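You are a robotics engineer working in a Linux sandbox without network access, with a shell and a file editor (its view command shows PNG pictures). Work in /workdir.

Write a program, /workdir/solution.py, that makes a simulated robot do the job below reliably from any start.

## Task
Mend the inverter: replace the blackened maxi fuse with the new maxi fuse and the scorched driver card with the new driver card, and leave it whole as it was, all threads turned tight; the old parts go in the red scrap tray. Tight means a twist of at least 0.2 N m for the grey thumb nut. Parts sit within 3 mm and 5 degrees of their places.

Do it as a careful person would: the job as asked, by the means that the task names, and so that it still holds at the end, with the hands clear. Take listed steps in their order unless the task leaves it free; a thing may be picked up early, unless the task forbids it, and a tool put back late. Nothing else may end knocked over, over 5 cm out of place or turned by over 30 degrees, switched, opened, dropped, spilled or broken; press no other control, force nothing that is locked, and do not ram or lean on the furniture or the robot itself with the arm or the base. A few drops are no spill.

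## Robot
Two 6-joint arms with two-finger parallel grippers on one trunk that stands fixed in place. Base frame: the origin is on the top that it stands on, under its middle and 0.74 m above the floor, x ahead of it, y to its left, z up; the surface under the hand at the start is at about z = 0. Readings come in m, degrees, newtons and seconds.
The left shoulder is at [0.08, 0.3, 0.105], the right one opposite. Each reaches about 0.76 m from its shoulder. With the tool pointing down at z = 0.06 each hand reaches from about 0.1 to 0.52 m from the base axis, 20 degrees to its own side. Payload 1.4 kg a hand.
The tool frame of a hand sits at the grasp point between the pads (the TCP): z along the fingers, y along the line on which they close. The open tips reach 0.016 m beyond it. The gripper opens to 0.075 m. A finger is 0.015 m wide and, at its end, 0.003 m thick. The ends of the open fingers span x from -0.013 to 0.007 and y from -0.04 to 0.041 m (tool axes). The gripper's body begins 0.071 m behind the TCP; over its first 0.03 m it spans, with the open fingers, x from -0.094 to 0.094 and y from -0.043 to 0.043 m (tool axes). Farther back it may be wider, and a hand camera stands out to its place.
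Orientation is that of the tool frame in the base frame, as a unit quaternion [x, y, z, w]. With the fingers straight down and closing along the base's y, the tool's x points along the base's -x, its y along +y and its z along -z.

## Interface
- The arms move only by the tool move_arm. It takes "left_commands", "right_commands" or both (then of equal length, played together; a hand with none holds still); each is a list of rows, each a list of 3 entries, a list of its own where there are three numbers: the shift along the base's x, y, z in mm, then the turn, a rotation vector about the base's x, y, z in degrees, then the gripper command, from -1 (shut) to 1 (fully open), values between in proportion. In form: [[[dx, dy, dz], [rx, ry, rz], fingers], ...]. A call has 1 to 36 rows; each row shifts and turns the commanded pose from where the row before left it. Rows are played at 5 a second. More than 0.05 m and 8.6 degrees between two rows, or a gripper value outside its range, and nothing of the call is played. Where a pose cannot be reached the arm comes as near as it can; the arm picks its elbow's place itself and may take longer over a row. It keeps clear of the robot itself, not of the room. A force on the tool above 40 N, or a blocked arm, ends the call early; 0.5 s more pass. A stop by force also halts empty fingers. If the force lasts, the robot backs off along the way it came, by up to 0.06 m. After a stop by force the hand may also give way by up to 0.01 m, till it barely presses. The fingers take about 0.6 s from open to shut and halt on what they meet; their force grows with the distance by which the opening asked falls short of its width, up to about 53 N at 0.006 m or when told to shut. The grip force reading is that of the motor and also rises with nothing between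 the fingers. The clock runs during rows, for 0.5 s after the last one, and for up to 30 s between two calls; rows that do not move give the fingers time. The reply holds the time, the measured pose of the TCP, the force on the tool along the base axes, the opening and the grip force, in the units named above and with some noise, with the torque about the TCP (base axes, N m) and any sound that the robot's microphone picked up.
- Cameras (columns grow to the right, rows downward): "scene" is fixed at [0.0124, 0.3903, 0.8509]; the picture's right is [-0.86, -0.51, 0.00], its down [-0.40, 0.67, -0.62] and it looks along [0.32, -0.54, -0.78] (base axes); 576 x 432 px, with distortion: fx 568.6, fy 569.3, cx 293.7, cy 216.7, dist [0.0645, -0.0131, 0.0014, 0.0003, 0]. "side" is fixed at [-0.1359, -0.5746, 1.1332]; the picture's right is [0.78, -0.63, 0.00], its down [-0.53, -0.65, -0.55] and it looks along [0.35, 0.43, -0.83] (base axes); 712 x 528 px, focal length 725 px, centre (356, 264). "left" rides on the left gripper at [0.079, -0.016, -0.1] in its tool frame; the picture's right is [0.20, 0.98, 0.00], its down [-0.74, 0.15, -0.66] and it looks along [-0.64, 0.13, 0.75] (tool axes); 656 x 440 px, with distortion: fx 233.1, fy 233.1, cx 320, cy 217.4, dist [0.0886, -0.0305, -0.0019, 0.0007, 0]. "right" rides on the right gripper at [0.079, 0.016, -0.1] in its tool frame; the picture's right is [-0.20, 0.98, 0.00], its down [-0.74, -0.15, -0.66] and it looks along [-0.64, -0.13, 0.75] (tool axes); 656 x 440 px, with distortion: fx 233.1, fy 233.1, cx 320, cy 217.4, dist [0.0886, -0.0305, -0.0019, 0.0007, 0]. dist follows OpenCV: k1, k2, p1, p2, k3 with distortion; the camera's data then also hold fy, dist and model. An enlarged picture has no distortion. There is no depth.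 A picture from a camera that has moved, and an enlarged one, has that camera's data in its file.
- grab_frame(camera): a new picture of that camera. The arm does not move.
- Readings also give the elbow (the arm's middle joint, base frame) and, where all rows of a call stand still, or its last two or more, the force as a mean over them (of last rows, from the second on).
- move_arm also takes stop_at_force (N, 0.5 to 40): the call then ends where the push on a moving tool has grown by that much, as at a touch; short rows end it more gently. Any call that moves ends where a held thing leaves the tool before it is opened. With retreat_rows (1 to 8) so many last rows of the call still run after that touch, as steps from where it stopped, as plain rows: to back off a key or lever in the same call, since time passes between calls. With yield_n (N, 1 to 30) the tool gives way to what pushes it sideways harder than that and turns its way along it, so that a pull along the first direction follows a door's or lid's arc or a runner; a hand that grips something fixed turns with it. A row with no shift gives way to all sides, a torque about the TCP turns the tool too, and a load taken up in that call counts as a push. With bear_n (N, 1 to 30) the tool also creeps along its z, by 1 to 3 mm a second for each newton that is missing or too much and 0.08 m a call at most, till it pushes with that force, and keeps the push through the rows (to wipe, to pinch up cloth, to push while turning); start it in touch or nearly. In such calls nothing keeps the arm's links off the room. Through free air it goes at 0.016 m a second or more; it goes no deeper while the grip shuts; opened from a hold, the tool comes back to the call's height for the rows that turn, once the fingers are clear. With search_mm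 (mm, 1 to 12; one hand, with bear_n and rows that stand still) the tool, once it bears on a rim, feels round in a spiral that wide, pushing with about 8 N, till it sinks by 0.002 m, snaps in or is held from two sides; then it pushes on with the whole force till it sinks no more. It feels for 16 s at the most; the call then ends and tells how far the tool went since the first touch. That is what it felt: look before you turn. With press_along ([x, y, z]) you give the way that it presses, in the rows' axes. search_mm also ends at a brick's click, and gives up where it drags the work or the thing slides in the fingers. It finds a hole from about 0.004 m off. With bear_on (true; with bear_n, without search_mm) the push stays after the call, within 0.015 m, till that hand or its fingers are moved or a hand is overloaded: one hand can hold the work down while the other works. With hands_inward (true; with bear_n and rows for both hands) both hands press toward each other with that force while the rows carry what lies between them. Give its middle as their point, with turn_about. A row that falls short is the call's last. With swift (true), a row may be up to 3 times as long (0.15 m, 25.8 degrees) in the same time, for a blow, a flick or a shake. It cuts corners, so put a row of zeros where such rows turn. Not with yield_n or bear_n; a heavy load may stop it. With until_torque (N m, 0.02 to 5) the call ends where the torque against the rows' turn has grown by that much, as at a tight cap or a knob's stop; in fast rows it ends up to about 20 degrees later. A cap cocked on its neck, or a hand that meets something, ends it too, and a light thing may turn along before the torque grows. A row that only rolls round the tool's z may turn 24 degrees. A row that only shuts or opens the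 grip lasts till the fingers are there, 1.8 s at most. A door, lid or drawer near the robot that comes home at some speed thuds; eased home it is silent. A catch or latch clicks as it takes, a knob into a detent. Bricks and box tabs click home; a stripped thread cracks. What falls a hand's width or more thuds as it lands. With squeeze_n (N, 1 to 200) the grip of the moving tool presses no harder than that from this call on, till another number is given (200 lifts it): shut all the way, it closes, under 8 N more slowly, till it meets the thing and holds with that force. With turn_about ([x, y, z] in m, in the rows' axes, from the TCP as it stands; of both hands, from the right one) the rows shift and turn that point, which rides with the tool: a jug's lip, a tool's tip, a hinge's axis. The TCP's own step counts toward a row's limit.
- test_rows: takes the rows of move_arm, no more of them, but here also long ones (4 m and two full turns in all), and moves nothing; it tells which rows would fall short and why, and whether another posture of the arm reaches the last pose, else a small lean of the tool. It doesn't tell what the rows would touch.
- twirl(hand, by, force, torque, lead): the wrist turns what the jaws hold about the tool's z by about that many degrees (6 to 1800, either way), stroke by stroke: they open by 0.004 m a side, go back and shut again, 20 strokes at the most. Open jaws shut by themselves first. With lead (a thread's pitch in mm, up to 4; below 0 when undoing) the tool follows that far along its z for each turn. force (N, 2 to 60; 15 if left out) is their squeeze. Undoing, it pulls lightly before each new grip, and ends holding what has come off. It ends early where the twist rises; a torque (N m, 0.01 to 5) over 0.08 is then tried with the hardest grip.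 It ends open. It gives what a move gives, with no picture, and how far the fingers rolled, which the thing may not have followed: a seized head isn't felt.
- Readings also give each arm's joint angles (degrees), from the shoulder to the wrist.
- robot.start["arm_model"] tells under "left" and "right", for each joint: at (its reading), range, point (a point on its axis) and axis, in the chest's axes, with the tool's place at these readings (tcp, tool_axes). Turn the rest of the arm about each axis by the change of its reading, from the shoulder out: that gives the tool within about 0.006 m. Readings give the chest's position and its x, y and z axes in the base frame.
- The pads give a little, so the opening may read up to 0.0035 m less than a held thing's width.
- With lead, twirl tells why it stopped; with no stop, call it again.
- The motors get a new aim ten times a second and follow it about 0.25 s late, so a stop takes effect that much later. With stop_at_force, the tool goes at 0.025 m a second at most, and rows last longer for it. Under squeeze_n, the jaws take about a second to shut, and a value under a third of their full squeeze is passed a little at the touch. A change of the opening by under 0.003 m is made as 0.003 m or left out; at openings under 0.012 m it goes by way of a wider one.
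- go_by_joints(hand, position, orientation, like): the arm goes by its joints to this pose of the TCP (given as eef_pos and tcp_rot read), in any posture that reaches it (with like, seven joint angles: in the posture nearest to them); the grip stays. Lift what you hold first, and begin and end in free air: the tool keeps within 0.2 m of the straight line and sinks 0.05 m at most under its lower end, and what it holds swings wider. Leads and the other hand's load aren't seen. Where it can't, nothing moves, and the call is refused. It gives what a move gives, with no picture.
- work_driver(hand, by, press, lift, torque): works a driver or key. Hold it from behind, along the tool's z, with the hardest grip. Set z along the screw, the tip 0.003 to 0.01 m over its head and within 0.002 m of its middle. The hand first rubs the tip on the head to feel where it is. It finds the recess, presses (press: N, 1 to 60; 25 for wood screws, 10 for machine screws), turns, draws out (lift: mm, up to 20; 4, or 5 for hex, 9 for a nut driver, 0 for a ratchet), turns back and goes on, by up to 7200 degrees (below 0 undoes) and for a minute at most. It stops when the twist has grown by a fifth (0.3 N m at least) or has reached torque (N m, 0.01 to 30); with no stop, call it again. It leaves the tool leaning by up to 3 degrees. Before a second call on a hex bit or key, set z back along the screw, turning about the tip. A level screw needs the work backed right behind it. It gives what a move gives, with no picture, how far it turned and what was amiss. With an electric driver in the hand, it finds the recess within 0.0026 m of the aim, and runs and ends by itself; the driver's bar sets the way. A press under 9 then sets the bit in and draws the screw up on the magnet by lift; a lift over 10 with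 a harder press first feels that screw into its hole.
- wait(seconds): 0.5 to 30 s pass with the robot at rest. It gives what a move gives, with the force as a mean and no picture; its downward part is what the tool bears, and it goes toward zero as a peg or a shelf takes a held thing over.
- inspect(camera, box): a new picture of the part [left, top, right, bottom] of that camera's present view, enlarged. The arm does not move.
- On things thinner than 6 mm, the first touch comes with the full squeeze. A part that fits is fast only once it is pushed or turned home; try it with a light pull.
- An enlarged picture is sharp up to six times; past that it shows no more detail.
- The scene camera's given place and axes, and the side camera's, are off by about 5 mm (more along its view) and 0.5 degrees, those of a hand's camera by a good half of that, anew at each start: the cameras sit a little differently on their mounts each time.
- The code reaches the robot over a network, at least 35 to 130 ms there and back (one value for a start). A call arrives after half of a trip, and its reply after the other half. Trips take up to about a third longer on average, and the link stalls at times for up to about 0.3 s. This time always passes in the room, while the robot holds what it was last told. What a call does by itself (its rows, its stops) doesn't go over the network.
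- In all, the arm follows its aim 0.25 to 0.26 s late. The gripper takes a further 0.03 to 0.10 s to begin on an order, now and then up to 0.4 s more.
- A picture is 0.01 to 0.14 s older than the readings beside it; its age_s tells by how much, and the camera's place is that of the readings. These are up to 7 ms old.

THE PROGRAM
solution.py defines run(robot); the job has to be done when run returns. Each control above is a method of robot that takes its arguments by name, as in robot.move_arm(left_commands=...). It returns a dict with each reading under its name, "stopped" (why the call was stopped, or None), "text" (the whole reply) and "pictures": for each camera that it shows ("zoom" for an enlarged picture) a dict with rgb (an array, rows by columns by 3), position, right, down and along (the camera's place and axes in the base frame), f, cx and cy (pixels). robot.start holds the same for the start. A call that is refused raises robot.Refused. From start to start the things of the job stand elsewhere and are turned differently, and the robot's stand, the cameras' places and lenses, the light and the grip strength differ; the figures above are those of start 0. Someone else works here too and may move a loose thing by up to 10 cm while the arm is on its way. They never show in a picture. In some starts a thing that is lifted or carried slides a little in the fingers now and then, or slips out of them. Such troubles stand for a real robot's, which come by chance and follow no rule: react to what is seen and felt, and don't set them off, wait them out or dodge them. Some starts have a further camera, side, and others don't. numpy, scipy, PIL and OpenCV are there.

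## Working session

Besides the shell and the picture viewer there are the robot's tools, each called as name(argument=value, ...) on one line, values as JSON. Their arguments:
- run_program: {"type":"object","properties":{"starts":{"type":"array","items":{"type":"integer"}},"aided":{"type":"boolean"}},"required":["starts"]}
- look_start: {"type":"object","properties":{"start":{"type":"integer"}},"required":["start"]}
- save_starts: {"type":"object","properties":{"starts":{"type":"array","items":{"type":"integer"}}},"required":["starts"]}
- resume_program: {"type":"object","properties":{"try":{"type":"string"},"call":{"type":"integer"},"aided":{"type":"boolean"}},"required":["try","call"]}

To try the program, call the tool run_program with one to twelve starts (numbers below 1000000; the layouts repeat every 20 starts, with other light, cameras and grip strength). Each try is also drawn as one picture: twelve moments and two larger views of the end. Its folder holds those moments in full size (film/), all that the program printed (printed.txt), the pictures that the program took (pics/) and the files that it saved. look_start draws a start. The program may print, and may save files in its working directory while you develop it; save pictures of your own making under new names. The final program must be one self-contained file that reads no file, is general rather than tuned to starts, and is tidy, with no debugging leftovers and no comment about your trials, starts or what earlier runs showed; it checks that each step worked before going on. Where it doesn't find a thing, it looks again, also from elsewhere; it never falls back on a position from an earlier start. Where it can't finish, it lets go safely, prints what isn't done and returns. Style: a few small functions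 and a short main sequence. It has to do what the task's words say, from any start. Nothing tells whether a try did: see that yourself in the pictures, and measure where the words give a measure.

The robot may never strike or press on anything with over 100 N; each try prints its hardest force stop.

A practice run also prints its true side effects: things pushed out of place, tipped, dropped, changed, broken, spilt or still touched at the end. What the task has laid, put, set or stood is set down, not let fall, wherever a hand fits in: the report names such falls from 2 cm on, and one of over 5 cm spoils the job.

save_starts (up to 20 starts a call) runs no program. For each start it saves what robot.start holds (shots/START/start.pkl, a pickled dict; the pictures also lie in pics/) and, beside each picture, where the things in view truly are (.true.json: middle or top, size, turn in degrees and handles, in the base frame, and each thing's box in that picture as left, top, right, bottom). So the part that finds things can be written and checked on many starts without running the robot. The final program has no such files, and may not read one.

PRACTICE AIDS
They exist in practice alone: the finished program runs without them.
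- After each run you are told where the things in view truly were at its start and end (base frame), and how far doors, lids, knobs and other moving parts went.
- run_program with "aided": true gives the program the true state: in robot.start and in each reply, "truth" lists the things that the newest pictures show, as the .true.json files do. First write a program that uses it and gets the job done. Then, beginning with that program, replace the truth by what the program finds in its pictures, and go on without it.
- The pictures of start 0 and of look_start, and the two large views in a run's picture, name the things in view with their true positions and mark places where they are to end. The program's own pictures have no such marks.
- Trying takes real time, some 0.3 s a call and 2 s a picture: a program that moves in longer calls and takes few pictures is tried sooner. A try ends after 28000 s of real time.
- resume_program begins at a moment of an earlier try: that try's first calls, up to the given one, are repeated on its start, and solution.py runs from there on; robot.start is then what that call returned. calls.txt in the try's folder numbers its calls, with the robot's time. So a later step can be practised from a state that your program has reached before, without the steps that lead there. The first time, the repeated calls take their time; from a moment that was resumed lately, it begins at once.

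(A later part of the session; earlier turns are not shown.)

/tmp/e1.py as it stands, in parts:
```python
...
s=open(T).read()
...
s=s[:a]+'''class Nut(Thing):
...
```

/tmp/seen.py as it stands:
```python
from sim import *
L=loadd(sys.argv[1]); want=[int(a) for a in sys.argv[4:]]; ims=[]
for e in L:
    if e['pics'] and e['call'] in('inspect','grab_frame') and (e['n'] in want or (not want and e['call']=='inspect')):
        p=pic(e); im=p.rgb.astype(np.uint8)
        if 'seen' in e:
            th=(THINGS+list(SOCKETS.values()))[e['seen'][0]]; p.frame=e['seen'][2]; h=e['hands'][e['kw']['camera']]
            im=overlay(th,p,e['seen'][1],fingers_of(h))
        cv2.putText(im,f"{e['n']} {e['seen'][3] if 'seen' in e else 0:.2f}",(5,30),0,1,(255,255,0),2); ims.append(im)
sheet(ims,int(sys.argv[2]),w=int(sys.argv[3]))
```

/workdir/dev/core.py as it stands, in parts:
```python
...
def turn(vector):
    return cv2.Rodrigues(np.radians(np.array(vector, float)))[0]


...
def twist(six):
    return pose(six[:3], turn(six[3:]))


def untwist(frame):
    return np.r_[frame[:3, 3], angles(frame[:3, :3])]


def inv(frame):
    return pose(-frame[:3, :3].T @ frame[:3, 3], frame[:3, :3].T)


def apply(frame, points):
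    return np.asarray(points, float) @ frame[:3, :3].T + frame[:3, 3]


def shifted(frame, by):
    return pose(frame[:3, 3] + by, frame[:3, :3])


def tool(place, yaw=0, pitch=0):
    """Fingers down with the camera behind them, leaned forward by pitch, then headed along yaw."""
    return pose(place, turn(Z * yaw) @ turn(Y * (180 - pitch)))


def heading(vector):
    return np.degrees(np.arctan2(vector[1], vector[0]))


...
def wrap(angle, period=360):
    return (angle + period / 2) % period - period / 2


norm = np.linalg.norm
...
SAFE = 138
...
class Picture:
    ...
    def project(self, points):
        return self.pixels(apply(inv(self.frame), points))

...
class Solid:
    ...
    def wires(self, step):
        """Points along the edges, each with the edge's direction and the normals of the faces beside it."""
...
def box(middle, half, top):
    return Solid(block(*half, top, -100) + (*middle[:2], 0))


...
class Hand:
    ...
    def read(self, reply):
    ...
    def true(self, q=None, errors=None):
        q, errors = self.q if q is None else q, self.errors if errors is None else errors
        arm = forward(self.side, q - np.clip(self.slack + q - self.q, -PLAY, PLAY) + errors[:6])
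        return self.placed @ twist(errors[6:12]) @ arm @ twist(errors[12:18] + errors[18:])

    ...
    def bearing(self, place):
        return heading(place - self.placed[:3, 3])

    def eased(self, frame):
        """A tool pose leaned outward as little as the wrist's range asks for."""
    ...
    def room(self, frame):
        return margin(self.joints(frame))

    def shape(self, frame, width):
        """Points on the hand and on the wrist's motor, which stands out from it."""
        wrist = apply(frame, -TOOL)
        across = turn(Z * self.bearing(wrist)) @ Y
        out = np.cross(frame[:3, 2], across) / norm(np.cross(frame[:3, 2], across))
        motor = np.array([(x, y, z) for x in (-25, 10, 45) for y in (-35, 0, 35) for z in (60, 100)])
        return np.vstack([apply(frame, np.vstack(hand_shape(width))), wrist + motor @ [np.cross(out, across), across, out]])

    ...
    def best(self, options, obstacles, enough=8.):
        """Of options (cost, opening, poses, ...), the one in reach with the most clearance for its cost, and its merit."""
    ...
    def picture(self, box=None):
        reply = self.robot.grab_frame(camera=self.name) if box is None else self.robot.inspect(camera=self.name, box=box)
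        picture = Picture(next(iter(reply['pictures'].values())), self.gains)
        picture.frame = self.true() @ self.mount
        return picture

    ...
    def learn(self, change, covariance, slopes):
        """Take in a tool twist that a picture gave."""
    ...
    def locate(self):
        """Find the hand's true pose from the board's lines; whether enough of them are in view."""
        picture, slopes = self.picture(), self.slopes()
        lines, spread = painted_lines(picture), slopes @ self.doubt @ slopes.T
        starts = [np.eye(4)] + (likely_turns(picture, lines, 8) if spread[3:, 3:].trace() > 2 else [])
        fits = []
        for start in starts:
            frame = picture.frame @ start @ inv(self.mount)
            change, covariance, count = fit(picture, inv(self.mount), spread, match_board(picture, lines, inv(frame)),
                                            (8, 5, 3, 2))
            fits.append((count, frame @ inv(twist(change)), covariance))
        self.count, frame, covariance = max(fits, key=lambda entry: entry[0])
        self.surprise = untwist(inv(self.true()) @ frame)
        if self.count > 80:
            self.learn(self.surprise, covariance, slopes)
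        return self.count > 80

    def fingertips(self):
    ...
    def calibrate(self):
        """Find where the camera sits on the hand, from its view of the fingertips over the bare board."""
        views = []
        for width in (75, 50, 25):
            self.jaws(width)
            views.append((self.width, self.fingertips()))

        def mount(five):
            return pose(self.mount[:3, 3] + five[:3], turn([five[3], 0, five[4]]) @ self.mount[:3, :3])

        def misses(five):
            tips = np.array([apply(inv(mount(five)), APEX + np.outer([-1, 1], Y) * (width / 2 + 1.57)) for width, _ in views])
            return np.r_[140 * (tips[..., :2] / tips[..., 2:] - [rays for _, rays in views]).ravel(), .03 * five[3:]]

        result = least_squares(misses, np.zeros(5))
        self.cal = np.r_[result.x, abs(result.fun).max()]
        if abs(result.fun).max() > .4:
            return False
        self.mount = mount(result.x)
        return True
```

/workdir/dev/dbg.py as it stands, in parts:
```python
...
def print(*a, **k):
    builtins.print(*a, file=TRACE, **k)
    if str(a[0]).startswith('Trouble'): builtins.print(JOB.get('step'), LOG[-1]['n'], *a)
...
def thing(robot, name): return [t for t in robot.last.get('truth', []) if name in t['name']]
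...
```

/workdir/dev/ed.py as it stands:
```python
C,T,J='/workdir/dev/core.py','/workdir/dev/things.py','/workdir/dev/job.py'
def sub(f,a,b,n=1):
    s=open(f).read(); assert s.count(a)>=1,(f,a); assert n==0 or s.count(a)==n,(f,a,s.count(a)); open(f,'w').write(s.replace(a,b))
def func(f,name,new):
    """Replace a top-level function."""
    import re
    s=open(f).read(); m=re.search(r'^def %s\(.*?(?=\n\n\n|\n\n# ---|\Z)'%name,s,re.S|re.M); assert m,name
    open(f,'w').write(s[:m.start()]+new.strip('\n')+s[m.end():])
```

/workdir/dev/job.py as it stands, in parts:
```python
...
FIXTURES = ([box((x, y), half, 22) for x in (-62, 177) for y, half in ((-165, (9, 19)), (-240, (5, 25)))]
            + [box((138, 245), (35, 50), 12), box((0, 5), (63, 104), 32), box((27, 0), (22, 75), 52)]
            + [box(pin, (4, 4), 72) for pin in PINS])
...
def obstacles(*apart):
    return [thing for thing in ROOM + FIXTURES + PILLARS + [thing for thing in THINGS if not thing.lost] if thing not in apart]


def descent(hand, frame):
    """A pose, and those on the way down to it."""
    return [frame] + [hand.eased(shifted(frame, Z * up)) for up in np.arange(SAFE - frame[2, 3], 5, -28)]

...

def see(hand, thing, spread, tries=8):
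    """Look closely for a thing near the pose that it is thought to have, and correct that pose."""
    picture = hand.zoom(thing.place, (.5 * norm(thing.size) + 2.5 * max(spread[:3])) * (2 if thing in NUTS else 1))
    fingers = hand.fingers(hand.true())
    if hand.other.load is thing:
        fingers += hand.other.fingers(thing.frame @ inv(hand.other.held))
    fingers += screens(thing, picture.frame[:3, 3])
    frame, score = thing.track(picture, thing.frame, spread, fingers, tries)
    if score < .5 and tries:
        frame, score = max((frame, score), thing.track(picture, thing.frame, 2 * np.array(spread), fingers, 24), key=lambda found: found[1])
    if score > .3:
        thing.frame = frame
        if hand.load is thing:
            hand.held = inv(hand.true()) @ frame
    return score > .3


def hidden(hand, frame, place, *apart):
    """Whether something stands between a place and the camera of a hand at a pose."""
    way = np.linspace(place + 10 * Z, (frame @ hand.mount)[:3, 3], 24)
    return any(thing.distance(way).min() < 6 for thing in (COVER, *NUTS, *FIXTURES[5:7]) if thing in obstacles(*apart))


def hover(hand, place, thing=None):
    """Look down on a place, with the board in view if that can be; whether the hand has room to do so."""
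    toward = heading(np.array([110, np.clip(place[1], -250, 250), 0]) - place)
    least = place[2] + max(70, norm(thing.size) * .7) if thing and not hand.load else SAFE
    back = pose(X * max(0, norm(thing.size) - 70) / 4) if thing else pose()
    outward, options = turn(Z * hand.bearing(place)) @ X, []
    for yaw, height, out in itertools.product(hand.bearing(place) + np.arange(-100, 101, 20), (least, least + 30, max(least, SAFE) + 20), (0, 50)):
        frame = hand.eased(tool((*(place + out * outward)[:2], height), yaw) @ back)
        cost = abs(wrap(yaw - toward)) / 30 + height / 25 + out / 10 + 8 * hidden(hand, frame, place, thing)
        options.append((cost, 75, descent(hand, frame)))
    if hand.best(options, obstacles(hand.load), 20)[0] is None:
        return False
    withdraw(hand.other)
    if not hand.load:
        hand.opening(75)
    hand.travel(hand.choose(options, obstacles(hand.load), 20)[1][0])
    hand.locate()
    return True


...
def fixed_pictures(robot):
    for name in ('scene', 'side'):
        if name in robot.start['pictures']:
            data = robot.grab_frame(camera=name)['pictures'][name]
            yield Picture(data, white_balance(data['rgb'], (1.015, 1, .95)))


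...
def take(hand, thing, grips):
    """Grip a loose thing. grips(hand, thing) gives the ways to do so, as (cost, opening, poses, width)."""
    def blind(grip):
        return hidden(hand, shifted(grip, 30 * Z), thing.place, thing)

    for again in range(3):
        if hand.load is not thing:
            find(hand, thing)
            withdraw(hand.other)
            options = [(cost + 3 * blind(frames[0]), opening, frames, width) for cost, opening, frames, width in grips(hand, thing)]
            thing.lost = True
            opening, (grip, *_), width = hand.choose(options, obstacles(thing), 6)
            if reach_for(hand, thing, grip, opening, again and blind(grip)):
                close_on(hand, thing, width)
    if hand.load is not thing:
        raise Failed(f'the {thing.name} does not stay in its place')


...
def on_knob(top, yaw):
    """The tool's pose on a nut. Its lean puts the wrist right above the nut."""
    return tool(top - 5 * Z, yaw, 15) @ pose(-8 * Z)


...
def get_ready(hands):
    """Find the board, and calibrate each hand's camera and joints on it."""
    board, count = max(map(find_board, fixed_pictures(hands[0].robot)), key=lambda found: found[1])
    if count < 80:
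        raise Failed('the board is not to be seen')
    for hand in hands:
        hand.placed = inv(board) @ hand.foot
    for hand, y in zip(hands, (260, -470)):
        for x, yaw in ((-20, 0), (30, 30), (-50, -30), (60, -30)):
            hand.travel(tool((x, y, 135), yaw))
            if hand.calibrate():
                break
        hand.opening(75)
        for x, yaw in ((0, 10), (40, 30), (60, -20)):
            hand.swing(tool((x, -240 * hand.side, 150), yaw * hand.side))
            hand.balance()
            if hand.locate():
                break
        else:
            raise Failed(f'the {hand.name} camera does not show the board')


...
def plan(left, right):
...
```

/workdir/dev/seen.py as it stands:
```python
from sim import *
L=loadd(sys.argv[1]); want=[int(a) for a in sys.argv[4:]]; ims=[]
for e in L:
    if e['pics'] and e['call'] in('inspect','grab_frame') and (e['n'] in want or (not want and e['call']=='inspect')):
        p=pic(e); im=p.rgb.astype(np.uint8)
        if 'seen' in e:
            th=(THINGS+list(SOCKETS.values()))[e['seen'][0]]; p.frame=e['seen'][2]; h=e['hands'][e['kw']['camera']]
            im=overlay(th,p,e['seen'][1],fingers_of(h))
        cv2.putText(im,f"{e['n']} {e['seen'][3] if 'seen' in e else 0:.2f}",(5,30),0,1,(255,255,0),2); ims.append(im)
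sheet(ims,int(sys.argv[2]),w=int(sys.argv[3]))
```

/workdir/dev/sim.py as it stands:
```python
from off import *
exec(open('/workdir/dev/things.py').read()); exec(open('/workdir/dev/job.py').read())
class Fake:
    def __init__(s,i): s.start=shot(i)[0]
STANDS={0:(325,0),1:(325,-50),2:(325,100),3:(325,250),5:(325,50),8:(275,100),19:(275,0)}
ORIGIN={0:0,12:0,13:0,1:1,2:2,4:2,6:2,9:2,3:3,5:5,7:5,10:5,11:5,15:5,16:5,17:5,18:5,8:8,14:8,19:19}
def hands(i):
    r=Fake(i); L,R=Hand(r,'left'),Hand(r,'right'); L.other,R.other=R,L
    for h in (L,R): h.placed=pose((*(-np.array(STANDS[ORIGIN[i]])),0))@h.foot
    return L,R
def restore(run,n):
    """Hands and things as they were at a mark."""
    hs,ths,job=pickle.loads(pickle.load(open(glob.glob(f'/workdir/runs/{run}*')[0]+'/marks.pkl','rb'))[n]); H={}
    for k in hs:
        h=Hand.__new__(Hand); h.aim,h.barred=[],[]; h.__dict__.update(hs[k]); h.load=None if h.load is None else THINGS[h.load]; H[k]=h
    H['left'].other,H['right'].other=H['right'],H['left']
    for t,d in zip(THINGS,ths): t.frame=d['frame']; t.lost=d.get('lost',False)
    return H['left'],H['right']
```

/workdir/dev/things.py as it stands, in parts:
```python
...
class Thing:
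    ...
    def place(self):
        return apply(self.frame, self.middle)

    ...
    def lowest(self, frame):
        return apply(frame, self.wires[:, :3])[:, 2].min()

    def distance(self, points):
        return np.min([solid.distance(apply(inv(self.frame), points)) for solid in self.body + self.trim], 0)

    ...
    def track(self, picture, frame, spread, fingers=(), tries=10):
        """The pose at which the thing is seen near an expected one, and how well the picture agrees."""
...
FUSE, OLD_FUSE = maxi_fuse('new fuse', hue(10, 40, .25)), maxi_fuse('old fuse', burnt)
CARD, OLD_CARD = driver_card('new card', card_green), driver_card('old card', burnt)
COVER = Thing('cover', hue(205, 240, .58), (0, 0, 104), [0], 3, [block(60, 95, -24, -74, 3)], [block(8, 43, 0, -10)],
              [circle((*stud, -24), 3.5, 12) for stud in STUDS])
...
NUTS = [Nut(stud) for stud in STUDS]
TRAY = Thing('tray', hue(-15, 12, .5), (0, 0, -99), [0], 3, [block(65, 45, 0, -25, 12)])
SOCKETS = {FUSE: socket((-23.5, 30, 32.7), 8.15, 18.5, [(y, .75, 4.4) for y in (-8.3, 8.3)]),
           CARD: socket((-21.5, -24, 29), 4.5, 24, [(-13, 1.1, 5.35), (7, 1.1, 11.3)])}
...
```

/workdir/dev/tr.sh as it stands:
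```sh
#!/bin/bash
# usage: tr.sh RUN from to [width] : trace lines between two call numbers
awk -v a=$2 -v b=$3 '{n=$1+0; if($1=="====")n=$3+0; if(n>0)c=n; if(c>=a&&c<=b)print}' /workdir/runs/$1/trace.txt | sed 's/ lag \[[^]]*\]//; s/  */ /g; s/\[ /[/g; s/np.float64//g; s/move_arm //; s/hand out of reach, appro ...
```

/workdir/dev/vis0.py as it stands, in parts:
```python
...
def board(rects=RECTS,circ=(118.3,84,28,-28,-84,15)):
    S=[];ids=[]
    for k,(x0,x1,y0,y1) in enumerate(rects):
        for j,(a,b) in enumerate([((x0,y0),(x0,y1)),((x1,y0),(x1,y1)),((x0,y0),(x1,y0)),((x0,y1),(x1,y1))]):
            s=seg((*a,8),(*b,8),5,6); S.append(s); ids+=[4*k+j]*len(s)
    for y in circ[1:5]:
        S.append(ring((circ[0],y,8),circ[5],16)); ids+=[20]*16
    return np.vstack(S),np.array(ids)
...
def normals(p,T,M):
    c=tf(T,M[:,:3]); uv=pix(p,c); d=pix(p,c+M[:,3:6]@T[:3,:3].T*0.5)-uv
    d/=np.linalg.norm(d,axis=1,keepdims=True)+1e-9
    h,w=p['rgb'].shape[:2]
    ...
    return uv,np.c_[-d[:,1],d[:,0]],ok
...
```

```bash
cd /workdir && export PYTHONPATH=$PYTHONPATH:/workdir/dev && python3 dev/seen.py 035_start8 3 520 223 239 249 && cp /tmp/m.png /tmp/a.png && python3 dev/seen.py 035_start1 3 520 248 253 290 && cp /tmp/m.png /tmp/b.png && python3 dev/seen.py 035_start17 3 520 548 554 566 && cp /tmp/m.png /tmp/c.png && python3 -c "
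import cv2,numpy as np
ims=[cv2.imread('/tmp/%s.png'%c) for c in 'abc']; w=max(i.shape[1] for i in ims)
cv2.imwrite('/tmp/m.png',np.vstack([np.pad(i,((0,0),(0,w-i.shape[1]),(0,0))) for i in ims]))"
```

```text
(no output)
```

View /tmp/m.png

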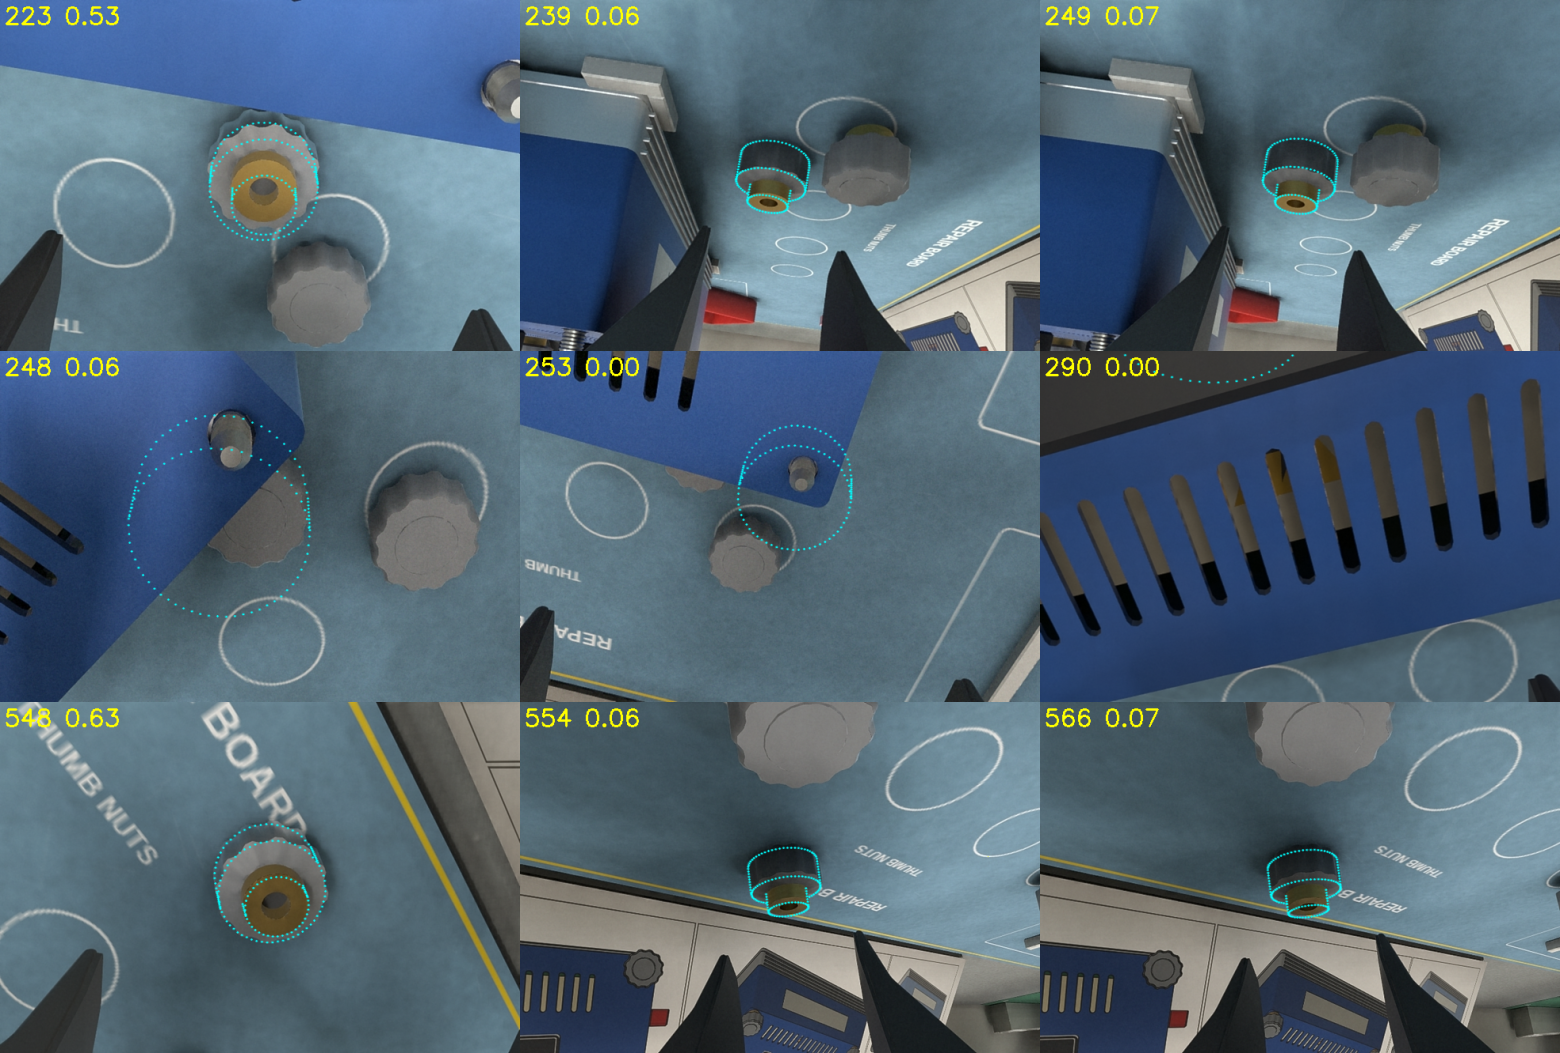

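```bash
cd /workdir && export PYTHONPATH=$PYTHONPATH:/workdir/dev && cat > /tmp/e2.py <<'EOF'
from ed import *
func(J,'hidden','''
def sight_gap(hand, frame, place, *apart):
    """How closely the line from a place to the camera of a hand at a pose passes what may hide that place."""
    way = np.linspace(place + 10 * Z, (frame @ hand.mount)[:3, 3], 24)
    return min(thing.distance(way).min() for thing in (COVER, *NUTS, *FIXTURES[5:7]) if thing in obstacles(*apart))
''')
sub(J,'''        cost = abs(wrap(yaw - toward)) / 30 + height / 25 + out / 10 + 8 * hidden(hand, frame, place, thing)
''','''        hidden = np.clip(17 - sight_gap(hand, frame, place, thing), 0, 14)
        cost = abs(wrap(yaw - toward)) / 30 + height / 25 + out / 10 + hidden
''')
sub(J,'''        return hidden(hand, shifted(grip, 30 * Z), thing.place, thing)
''','''        return sight_gap(hand, shifted(grip, 30 * Z), thing.place, thing) < 6
''')
sub(J,'''opening, again and blind(grip)):''','''opening, again and (thing.upset or blind(grip))):''')
EOF
python3 /tmp/e2.py && grep -n "hidden" dev/job.py; cat dev/sim.py | head -60; dev/tr.sh 035_start1 242 247 200
```

```text
72:        hidden = np.clip(17 - sight_gap(hand, frame, place, thing), 0, 14)
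73:        cost = abs(wrap(yaw - toward)) / 30 + height / 25 + out / 10 + hidden
from off import *
exec(open('/workdir/dev/things.py').read()); exec(open('/workdir/dev/job.py').read())
class Fake:
    def __init__(s,i): s.start=shot(i)[0]
STANDS={0:(325,0),1:(325,-50),2:(325,100),3:(325,250),5:(325,50),8:(275,100),19:(275,0)}
ORIGIN={0:0,12:0,13:0,1:1,2:2,4:2,6:2,9:2,3:3,5:5,7:5,10:5,11:5,15:5,16:5,17:5,18:5,8:8,14:8,19:19}
def hands(i):
    r=Fake(i); L,R=Hand(r,'left'),Hand(r,'right'); L.other,R.other=R,L
    for h in (L,R): h.placed=pose((*(-np.array(STANDS[ORIGIN[i]])),0))@h.foot
    return L,R
def restore(run,n):
    """Hands and things as they were at a mark."""
    hs,ths,job=pickle.loads(pickle.load(open(glob.glob(f'/workdir/runs/{run}*')[0]+'/marks.pkl','rb'))[n]); H={}
    for k in hs:
        h=Hand.__new__(Hand); h.aim,h.barred=[],[]; h.__dict__.update(hs[k]); h.load=None if h.load is None else THINGS[h.load]; H[k]=h
    H['left'].other,H['right'].other=H['right'],H['left']
    for t,d in zip(THINGS,ths): t.frame=d['frame']; t.lost=d.get('lost',False)
    return H['left'],H['right']
246 travel l p[86. 57.8 119.9] e[-1.5 0.3 -0.1][-0.3 0. 0. ] F [-8.1 6.4 -4.8] w 75.0 0.0
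247 fix l 158 [0.7 0.1 0.6 -0.2 0. 0.1]
```

```bash
cd /workdir && export PYTHONPATH=$PYTHONPATH:/workdir/dev && cat > /tmp/hv.py <<'EOF'
from sim import *
np.set_printoptions(precision=0,suppress=True,linewidth=200)
def choice(hand,place,thing,new):
    toward = heading(np.array([110, np.clip(place[1], -250, 250), 0]) - place)
    least = place[2] + max(70, norm(thing.size) * .7)
    outward, options = turn(Z * hand.bearing(place)) @ X, []
    for yaw, height, out in itertools.product(hand.bearing(place) + np.arange(-100, 101, 20), (least, least + 30, max(least, SAFE) + 20), (0, 50)):
        frame = hand.eased(tool((*(place + out * outward)[:2], height), yaw))
        g=sight_gap(hand, frame, place, thing)
        cost = abs(wrap(yaw - toward)) / 30 + height / 25 + out / 10 + (np.clip(17-g,0,14) if new else 8*(g<6))
        options.append((cost, 75, descent(hand, frame),g,yaw))
    c,m=hand.best(options, obstacles(), 20)
    return None if c is None else (c[2][0][:3,3],round(c[4]),round(c[3]),round(m,1))
for lay in (1,3,8,19):
    L,R=hands(lay); NUTS[1].lost=True
    for t in (TRAY,FUSE,CARD): t.lost=True
    for p in ((83,59,20),(80,-20,20),(-80,40,20),(0,125,20),(118,84,20),(118,-84,20)):
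        p=np.array(p,float); h=min((L,R),key=lambda h:norm(p-h.placed[:3,3]))
        print(lay,p,h.name,choice(h,p,NUTS[1],0),choice(h,p,NUTS[1],1))
EOF
python3 /tmp/hv.py
```

```text
1 [83. 59. 20.] left (array([ 83.,  59., 158.]), 40, 9, np.float64(12.3)) (array([ 83.,  59., 158.]), -120, 20, np.float64(9.7))
1 [ 80. -20.  20.] right (array([ 80., -20., 120.]), -66, 15, np.float64(13.0)) (array([ 80., -20., 120.]), 114, 17, np.float64(11.4))
1 [-80.  40.  20.] right (array([-80.,  40., 120.]), 37, 17, np.float64(14.0)) (array([-80.,  40., 120.]), 37, 17, np.float64(14.0))
1 [  0. 125.  20.] left (array([  0., 125., 120.]), 0, 15, np.float64(15.2)) (array([  0., 125., 120.]), 0, 15, np.float64(12.8))
1 [118.  84.  20.] left (array([118.,  84., 120.]), -135, 55, np.float64(13.7)) (array([118.,  84., 120.]), -135, 55, np.float64(13.7))
1 [118. -84.  20.] right (array([118., -84.,  90.]), 43, 23, np.float64(11.8)) (array([118., -84.,  90.]), 43, 23, np.float64(11.8))
3 [83. 59. 20.] left (array([ 83.,  59., 120.]), -59, 8, np.float64(13.2)) (array([ 83.,  59., 120.]), 101, 20, np.float64(11.8))
3 [ 80. -20.  20.] left (array([ 80., -20., 120.]), 49, 8, np.float64(13.6)) (array([ 80., -20., 120.]), 89, 17, np.float64(12.2))
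3 [-80.  40.  20.] left (array([-80.,  40., 120.]), 37, 17, np.float64(14.0)) (array([-80.,  40., 120.]), 37, 17, np.float64(14.0))
3 [  0. 125.  20.] left (array([  0., 125., 120.]), -4, 15, np.float64(15.1)) (array([  0., 125., 120.]), -4, 15, np.float64(13.2))
3 [118.  84.  20.] left (array([118.,  84., 120.]), 105, 55, np.float64(12.7)) (array([118.,  84., 120.]), 105, 55, np.float64(12.7))
3 [118. -84.  20.] left (array([118., -84.,  90.]), 41, 39, np.float64(11.8)) (array([118., -84.,  90.]), 41, 39, np.float64(11.8))
8 [83. 59. 20.] left (array([ 83.,  59., 158.]), 15, 7, np.float64(13.2)) (array([ 83.,  59., 158.]), 75, 20, np.float64(11.2))
8 [ 80. -20.  20.] left (array([ 80., -20., 120.]), 43, 8, np.float64(13.8)) (array([ 80., -20., 120.]), -97, 16, np.float64(11.4))
8 [-80.  40.  20.] left (array([-80.,  40., 120.]), 30, 17, np.float64(14.2)) (array([-80.,  40., 120.]), 30, 17, np.float64(14.2))
8 [  0. 125.  20.] left (array([  0., 125., 120.]), 1, 15, np.float64(15.2)) (array([  0., 125., 120.]), 1, 15, np.float64(12.8))
8 [118.  84.  20.] left (array([118.,  84., 120.]), -119, 55, np.float64(13.2)) (array([118.,  84., 120.]), -119, 55, np.float64(13.2))
8 [118. -84.  20.] left (array([118., -84., 120.]), -140, 55, np.float64(13.9)) (array([118., -84., 120.]), -140, 55, np.float64(13.9))
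19 [83. 59. 20.] left (array([ 83.,  59., 120.]), -59, 8, np.float64(13.2)) (array([ 83.,  59., 158.]), -99, 19, np.float64(10.4))
19 [ 80. -20.  20.] right (array([ 80., -20., 120.]), -56, 11, np.float64(13.3)) (array([ 80., -20., 120.]), 104, 17, np.float64(11.7))
19 [-80.  40.  20.] left (array([-80.,  40., 120.]), 37, 17, np.float64(14.0)) (array([-80.,  40., 120.]), 37, 17, np.float64(14.0))
19 [  0. 125.  20.] left (array([  0., 125., 120.]), 1, 15, np.float64(15.2)) (array([  0., 125., 120.]), 1, 15, np.float64(12.8))
19 [118.  84.  20.] left (array([118.,  84., 120.]), -133, 55, np.float64(13.6)) (array([118.,  84., 120.]), -133, 55, np.float64(13.6))
19 [118. -84.  20.] right (array([118., -84., 120.]), 133, 55, np.float64(13.6)) (array([118., -84., 120.]), 133, 55, np.float64(13.6))
```

```bash
cd /workdir && export PYTHONPATH=$PYTHONPATH:/workdir/dev && cat > dev/final.py <<'EOF'
"""Build the tidy solution.py from the sources."""
import re
s='\n'.join(open(f'/workdir/dev/{n}.py').read().rstrip('\n') for n in ('core','things','job'))+'\n'
def sub(a,b):
    global s
    assert s.count(a)==1,a; s=s.replace(a,b)
s=re.sub(r'^ +show\(.*\n','',s,flags=re.M)
sub("        self.cal = np.r_[result.x, abs(result.fun).max()]\n","")
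sub('''        self.count, frame, covariance = max(fits, key=lambda entry: entry[0])
        self.surprise = untwist(inv(self.true()) @ frame)
        if self.count > 80:
            self.learn(self.surprise, covariance, slopes)
        return self.count > 80
''','''        count, frame, covariance = max(fits, key=lambda entry: entry[0])
        if count > 80:
            self.learn(untwist(inv(self.true()) @ frame), covariance, slopes)
        return count > 80
''')
s='''"""Mend the inverter: take off its nuts, cover and guard, change the fuse and the driver card, and close it again.

All poses are in the inverter's frame, which each hand finds from the lines painted on the repair board. Things are
found by fitting wire models to the hand cameras' pictures. plan() at the end lists the steps; each of them checks
its own result, and is begun again from how things stand if it fails.
"""
'''+s
assert not re.search(r'\b(show|truth|DEBUG|say)\(',s)
open('/workdir/solution.py','w').write(s)
print(s.count('\n'),'lines; longest',max(map(len,s.split('\n'))),'; over 130:',sum(len(l)>130 for l in s.split('\n')))
EOF
python3 dev/final.py && python3 dev/lint.py solution.py; cat dev/lint.py | head -40; awk 'length>130{print FILENAME":"FNR": "$0}' dev/core.py dev/things.py dev/job.py | grep -v "show(" | cut -c1-210; grep -n -B3 -A3 "^ROOM\|^# -* the things" solution.py | cut -c1-120
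```

```text
1850 lines; longest 147 ; over 130: 15
unused ['run']
import ast,sys,builtins,symtable,collections
src=open(sys.argv[1]).read(); top=symtable.symtable(src,'s','exec'); G={s.get_name() for s in top.get_symbols() if s.is_assigned() or s.is_imported() or s.is_namespace()}
def walk(t):
    for s in t.get_symbols():
        if s.is_global() and s.is_referenced() and s.get_name() not in G and not hasattr(builtins,s.get_name()): print('undefined',s.get_name(),'in',t.get_name())
    for c in t.get_children(): walk(c)
walk(top); tree=ast.parse(src)
used=collections.Counter([n.id for n in ast.walk(tree) if isinstance(n,ast.Name) and isinstance(n.ctx,ast.Load)]+[n.attr for n in ast.walk(tree) if isinstance(n,ast.Attribute) and isinstance(n.ctx,ast.Load)])
names=G|{n.name for n in ast.walk(tree) if isinstance(n,ast.FunctionDef)}|{n.attr for n in ast.walk(tree) if isinstance(n,ast.Attribute) and isinstance(n.ctx,ast.Store)}
print('unused',sorted(n for n in names if not used[n] and not n.startswith('__')))
for f in ast.walk(tree):
    if isinstance(f,ast.FunctionDef):
        st={n.id for n in ast.walk(f) if isinstance(n,ast.Name) and isinstance(n.ctx,ast.Store)}|{a.arg for a in f.args.args}; ld={n.id for n in ast.walk(f) if isinstance(n,ast.Name) and isinstance(n.ctx,ast.Load)}
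        if st-ld-{'_','self'} and len(sys.argv)>2: print('unused local',f.name,st-ld-{'_','self'})
dev/things.py:84:             return self.wires[shown][seen & strong, :3], (pixels + normals * offset[:, None])[seen & strong], normals[seen & strong]
dev/things.py:90:             stray = (colour * in_the_open * (cv2.dilate(shape, np.ones((31, 31))) - cv2.dilate(shape, None))).sum() / (shape.sum() + 1)
dev/things.py:106:             start = shifted(frame @ twist(change * [0, 0, 0, 1, 1, 1]), away * (frame[:3, :3] @ change[:3] @ away) / (away @ away))
dev/things.py:136:         best = 1 + (abs(np.log(stats[1:, 4] / area)) + norm(centres[1:] - picture.project(near), axis=1) / area ** .5 / 2).argmin()
dev/things.py:150:     """A thumb nut. If it may have been upset, its brass hub tells whether it lies on its head, and its plain top whether it leans."""
dev/job.py:50:         frame, score = max((frame, score), thing.track(picture, thing.frame, 2 * np.array(spread), fingers, 24), key=lambda found: found[1])
dev/job.py:70:     for yaw, height, out in itertools.product(hand.bearing(place) + np.arange(-100, 101, 20), (least, least + 30, max(least, SAFE) + 20), (0, 50)):
dev/job.py:109:     for place in sorted(itertools.product((-230, -100, 30, 150), range(-360, 361, 120), [60]), key=lambda place: norm(place - near))[:10]:
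dev/job.py:123:         yield from sorted((place for place in places if -385 < place[0] < 225 and norm(place - near) < (280 if near[2] > 0 else 500)),
dev/job.py:147:             frame, score = max((frame, score), thing.track(picture, thing.seat, [8, 8, 8, 4, 4, 6], fingers, 16), key=lambda entry: entry[1])
dev/job.py:212:             options = [(cost + 3 * blind(frames[0]), opening, frames, width) for cost, opening, frames, width in grips(hand, thing)]
dev/job.py:278:         return list(itertools.takewhile(lambda yaw: hand.room(on_knob(top, yaw)) > 4, hand.bearing(top) + sense * np.arange(0, 130, 2)))[-1]
dev/job.py:646:         cost, frames = (35 - pitch) / 15 if yaw == rank == 0 and pitch > 20 else 2 + abs(pitch) / 50, way(-down * Z, 3.5, yaw, pitch)
dev/job.py:685:                     options.append((norm([x, y]) / 100 + abs(turned) / 100 + cramped - max(merit, -3), hand.width + 18, frames, lie))
dev/job.py:750:         ray, sunk = apply(part.frame, -30 * Z) - (hand.true() @ hand.mount)[:3, 3], SOCKETS[part].frame[2, 3] - part.lowest(part.frame)
742-        self.mount = mount(result.x)
743-        return True
744-
745:# ---------------------------------------------------------------- the things
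746-
747-
748-class Thing:
--
990-           CARD: socket((-21.5, -24, 29), 4.5, 24, [(-13, 1.1, 5.35), (7, 1.1, 11.3)])}
991-THINGS = [FUSE, CARD, OLD_FUSE, OLD_CARD, COVER, GUARD, TRAY, *NUTS]
992-
993:ROOM = [box((0, 0), (900, 900), -7), box((50, 0), (162, 382), 2),
994-        Solid(np.array([(x, y, z) for x, z in ((222, 0), (415, 0), (415, 265)) for y in (-260, 260)])),
995-        box((0, -770), (900, 100), 900), Solid(block(200, 200, 900, 250) + (235, 625, 0))]
996-FIXTURES = ([box((x, y), half, 22) for x in (-62, 177) for y, half in ((-165, (9, 19)), (-240, (5, 25)))]
```

```bash
cd /workdir && export PYTHONPATH=$PYTHONPATH:/workdir/dev && cp dev/core.py /tmp/core_035.py && cp dev/things.py /tmp/things_035.py && cp dev/job.py /tmp/job_035.py && cat > /tmp/e3.py <<'EOF'
from ed import *
sub(T,'''            return self.wires[shown][seen & strong, :3], (pixels + normals * offset[:, None])[seen & strong], normals[seen & strong]
''','''            good = seen & strong
            return self.wires[shown][good, :3], (pixels + normals * offset[:, None])[good], normals[good]
''')
sub(T,'''            stray = (colour * in_the_open * (cv2.dilate(shape, np.ones((31, 31))) - cv2.dilate(shape, None))).sum() / (shape.sum() + 1)
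''','''            around = cv2.dilate(shape, np.ones((31, 31))) - cv2.dilate(shape, None)
            stray = (colour * in_the_open * around).sum() / (shape.sum() + 1)
''')
sub(T,'''            start = shifted(frame @ twist(change * [0, 0, 0, 1, 1, 1]), away * (frame[:3, :3] @ change[:3] @ away) / (away @ away))
''','''            deeper = away * (frame[:3, :3] @ change[:3] @ away) / (away @ away)
            start = shifted(frame @ twist(change * [0, 0, 0, 1, 1, 1]), deeper)
''')
sub(T,'''        best = 1 + (abs(np.log(stats[1:, 4] / area)) + norm(centres[1:] - picture.project(near), axis=1) / area ** .5 / 2).argmin()
''','''        off = norm(centres[1:] - picture.project(near), axis=1) / area ** .5
        best = 1 + (abs(np.log(stats[1:, 4] / area)) + off / 2).argmin()
''')
sub(T,'''    """A thumb nut. If it may have been upset, its brass hub tells whether it lies on its head, and its plain top whether it leans."""
''','''    """A thumb nut. Once upset, its brass hub tells whether it lies on its head, and its plain top whether it leans."""
''')
sub(J,'''        frame, score = max((frame, score), thing.track(picture, thing.frame, 2 * np.array(spread), fingers, 24), key=lambda found: found[1])
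''','''        frame, score = better((frame, score), thing.track(picture, thing.frame, 2 * np.array(spread), fingers, 24))
''')
sub(J,'''            frame, score = max((frame, score), thing.track(picture, thing.seat, [8, 8, 8, 4, 4, 6], fingers, 16), key=lambda entry: entry[1])
''','''            frame, score = better((frame, score), thing.track(picture, thing.seat, [8, 8, 8, 4, 4, 6], fingers, 16))
''')
sub(J,'''def see(hand, thing, spread, tries=8):
''','''def better(*found):
    """Of some poses, each with its score, the best."""
    return max(found, key=lambda entry: entry[1])


def see(hand, thing, spread, tries=8):
''')
sub(J,'''    board, count = max(map(find_board, fixed_pictures(hands[0].robot)), key=lambda found: found[1])
''','''    board, count = better(*map(find_board, fixed_pictures(hands[0].robot)))
''')
sub(J,'''    for yaw, height, out in itertools.product(hand.bearing(place) + np.arange(-100, 101, 20), (least, least + 30, max(least, SAFE) + 20), (0, 50)):
''','''    yaws, heights = hand.bearing(place) + np.arange(-100, 101, 20), (least, least + 30, max(least, SAFE) + 20)
    for yaw, height, out in itertools.product(yaws, heights, (0, 50)):
''')
sub(J,'''    for place in sorted(itertools.product((-230, -100, 30, 150), range(-360, 361, 120), [60]), key=lambda place: norm(place - near))[:10]:
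''','''    places = itertools.product((-230, -100, 30, 150), range(-360, 361, 120), [60])
    for place in sorted(places, key=lambda place: norm(place - near))[:10]:
''')
sub(J,'''        yield from sorted((place for place in places if -385 < place[0] < 225 and norm(place - near) < (280 if near[2] > 0 else 500)),
                          key=lambda place: norm(place - near))[:3]
''','''        places = [place for place in places if -385 < place[0] < 225 and norm(place - near) < (280 if near[2] > 0 else 500)]
        yield from sorted(places, key=lambda place: norm(place - near))[:3]
''')
sub(J,'''            options = [(cost + 3 * blind(frames[0]), opening, frames, width) for cost, opening, frames, width in grips(hand, thing)]
''','''            options = [(cost + 3 * blind(frames[0]), opening, frames, width)
                       for cost, opening, frames, width in grips(hand, thing)]
''')
sub(J,'''        return list(itertools.takewhile(lambda yaw: hand.room(on_knob(top, yaw)) > 4, hand.bearing(top) + sense * np.arange(0, 130, 2)))[-1]
''','''        yaws = hand.bearing(top) + sense * np.arange(0, 130, 2)
        return list(itertools.takewhile(lambda yaw: hand.room(on_knob(top, yaw)) > 4, yaws))[-1]
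''')
sub(J,'''        cost, frames = (35 - pitch) / 15 if yaw == rank == 0 and pitch > 20 else 2 + abs(pitch) / 50, way(-down * Z, 3.5, yaw, pitch)
''','''        cost = (35 - pitch) / 15 if yaw == rank == 0 and pitch > 20 else 2 + abs(pitch) / 50
        frames = way(-down * Z, 3.5, yaw, pitch)
''')
sub(J,'''                    options.append((norm([x, y]) / 100 + abs(turned) / 100 + cramped - max(merit, -3), hand.width + 18, frames, lie))
''','''                    cost = norm([x, y]) / 100 + abs(turned) / 100 + cramped - max(merit, -3)
                    options.append((cost, hand.width + 18, frames, lie))
''')
sub(J,'''        ray, sunk = apply(part.frame, -30 * Z) - (hand.true() @ hand.mount)[:3, 3], SOCKETS[part].frame[2, 3] - part.lowest(part.frame)
''','''        ray = apply(part.frame, -30 * Z) - (hand.true() @ hand.mount)[:3, 3]
        sunk = SOCKETS[part].frame[2, 3] - part.lowest(part.frame)
''')
sub(J,'''
ROOM = [box((0, 0)''','''
# ---------------------------------------------------------------- what stands in the way

ROOM = [box((0, 0)''')
EOF
python3 /tmp/e3.py && python3 dev/final.py && python3 dev/lint.py solution.py 1; cat dev/fake.py | head -50
```

```text
1868 lines; longest 130 ; over 130: 0
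unused ['run']
"""Kinematic smoke test of the job code: fake.py LAYOUT"""
from sim import *
import time
np.set_printoptions(precision=1,suppress=True,linewidth=200)
G=sys.modules['sim'].__dict__; i=int(sys.argv[1]); S,TH=shot(i); O=np.array([*STANDS[ORIGIN[i]],0.]); G['show']=lambda *a:None; G['truth']=lambda *a:None
class Robot:
    Refused=ValueError
    def __init__(s): s.start=S; s.r={k:v for k,v in S.items()}; s.n=0; s.block={'left':0,'right':0}
    def move_arm(s,**kw):
        s.n+=1; r=s.r=dict(s.r,stopped=None,text='heard: snap')
        for h in ('left','right'):
            for sh,ro,g in kw.get(h+'_commands',[]):
                r[h+'_eef_pos']=np.array(r[h+'_eef_pos'])+np.array(sh)/1000; r[h+'_tcp_rot']=(Rotation.from_rotvec(ro,degrees=True)*Rotation.from_quat(r[h+'_tcp_rot'])).as_quat()
                w=(g+1)*37.5; r[h+'_width']=max(w,s.block[h])/1000; r[h+'_finger_force']=50*(w<s.block[h]); r[h+'_ft_torque']=[0,0,.7*(H[h].place[2]<100.5)]; r[h+'_wrist_force']=[0,0,0]
                if w>s.block[h]: s.block[h]=0
        return r
    def go_by_joints(s,**kw): return s.r
    def grab_frame(s,camera,box=None): return {'pictures':{camera:S['pictures'][camera]}}
    inspect=grab_frame
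R=Robot(); H={}
def wrapf(obj,name,f):
    old=obj[name] if isinstance(obj,dict) else getattr(obj,name); new=lambda *a,**k:f(old,*a,**k)
    obj.__setitem__(name,new) if isinstance(obj,dict) else setattr(obj,name,new)
def init(old,h,*a): old(h,*a); H[h.name]=h; h.band=h.band*0
wrapf(Hand,'__init__',init); sys.modules['core'].DEAD_BAND*=0
Hand.locate=Hand.calibrate=lambda h:True; Hand.balance=lambda h:None
def jaws(old,h,w):
    if w in(20,21,23): R.block[h.name]=25
    if w==0 and not R.block[h.name]: R.block[h.name]=8
    old(h,w)
wrapf(Hand,'jaws',jaws)
def close(old,h,t,w,*a): R.block[h.name]=w-.8; old(h,t,w,*a)
wrapf(G,'close_on',close)
def free(old,h):
    was=h.true(); ok=h.load is None; ok and old(h); return ok
wrapf(G,'comes_free',free)
Thing.track=lambda t,p,f,*a,**k:(f,.9)
def lying(t,p,near,*a):
    n={FUSE:'new maxi fuse',CARD:'new driver card',TRAY:'red scrap tray'}.get(t)
    if n is None or hasattr(t,'was'): return t.frame,.9
    T=TH[n]; c=1000*np.array(T.get('centre',T.get('top')))-O; c[2]=ground(c)+t.height
    if norm((c-near)[:2])>40: return t.frame,0
    t.was=1; return t.laid(c,T['yaw']+(0 if t is TRAY else -90),t.tilts[0]),.9
Thing.lying=lying
def sight(old,hands,t):
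    n={FUSE:'new maxi fuse',CARD:'new driver card',TRAY:'red scrap tray'}.get(t)
    for k,p in enumerate(old(hands,t)):
        if k>1: break
    T=TH[n]; c=1000*np.array(T.get('centre',T.get('top')))-O; c[2]=ground(c)+t.height; yield c
wrapf(G,'sightings',sight)
```

```bash
cd /workdir && export PYTHONPATH=$PYTHONPATH:/workdir/dev && (timeout 500 python3 dev/fake.py 3 | tail -3 | cut -c1-900); python3 dev/replay.py nut 033_start56 2>&1 | tail -12 | cut -c1-160; cp solution.py /tmp/final_036.py
```

```text
get_ready True 8 0.9s | survey True 33 2.6s | take_off True 58 0.7s | take_off True 56 1.0s | take_off True 56 0.8s | take_off True 55 0.7s | lift_off True 12 0.3s | lift_off True 12 0.3s | scrap True 26 0.8s | fit_new True 32 1.1s | scrap True 24 0.7s | fit_new True 31 0.8s | put_back True 15 0.4s | put_back True 16 0.4s | screw_on True 77 1.0s | screw_on True 77 1.0s | screw_on True 77 1.0s | screw_on True 77 1.0s | The inverter is mended.
56 843 track old 0.73 new 0.74 err [1.  0.5 3.4] moved [ 0.5 -0.2 -0.5] 0.4s
56 927 track old 0.86 new 0.84 err [-0.2 -0.6  4.4] moved [-0.3  0.2  0.3] 0.4s
56 938 track old 0.61 new 0.61 err [2.2 0.3 1.4] moved [ 0.5 -0.1 -0.5] 0.4s
56 1050 track old 0.80 new 0.80 err [-0.  -0.3  2.8] moved [ 0.1  0.  -0.2] 0.4s
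56 1058 track old 0.71 new 0.71 err [1.5 1.8 4. ] moved [ 0.3  0.2 -0.3] 0.4s
56 1153 track old 0.00 new 0.00 err [-33.1 -83.1   3. ] moved [0. 0. 0.] 0.4s
56 1159 lying old -0.11 new -0.12 err [-98.1 -79.7   3. ] moved [ -1.  -11.8   0. ] 0.5s
56 1165 lying old 0.05 new 0.00 err [99.  -2.1  4.7] moved [-6.8 13.5 72.7] 0.4s
56 1171 track old 0.00 new 0.00 err [103.   0.   4.] moved [0. 0. 0.] 0.5s
56 1177 lying old 0.01 new 0.20 err [-31.2 -66.4   3. ] moved [-2.6 -2.5  0. ] 0.5s
56 1189 lying old -0.06 new 0.07 err [-52.  -66.    4.7] moved [-16.2  25.9  72.7] 0.5s
56 1197 lying old 0.95 new 0.95 err [ 0.4 -0.3  3. ] moved [0. 0. 0.] 0.5s
```

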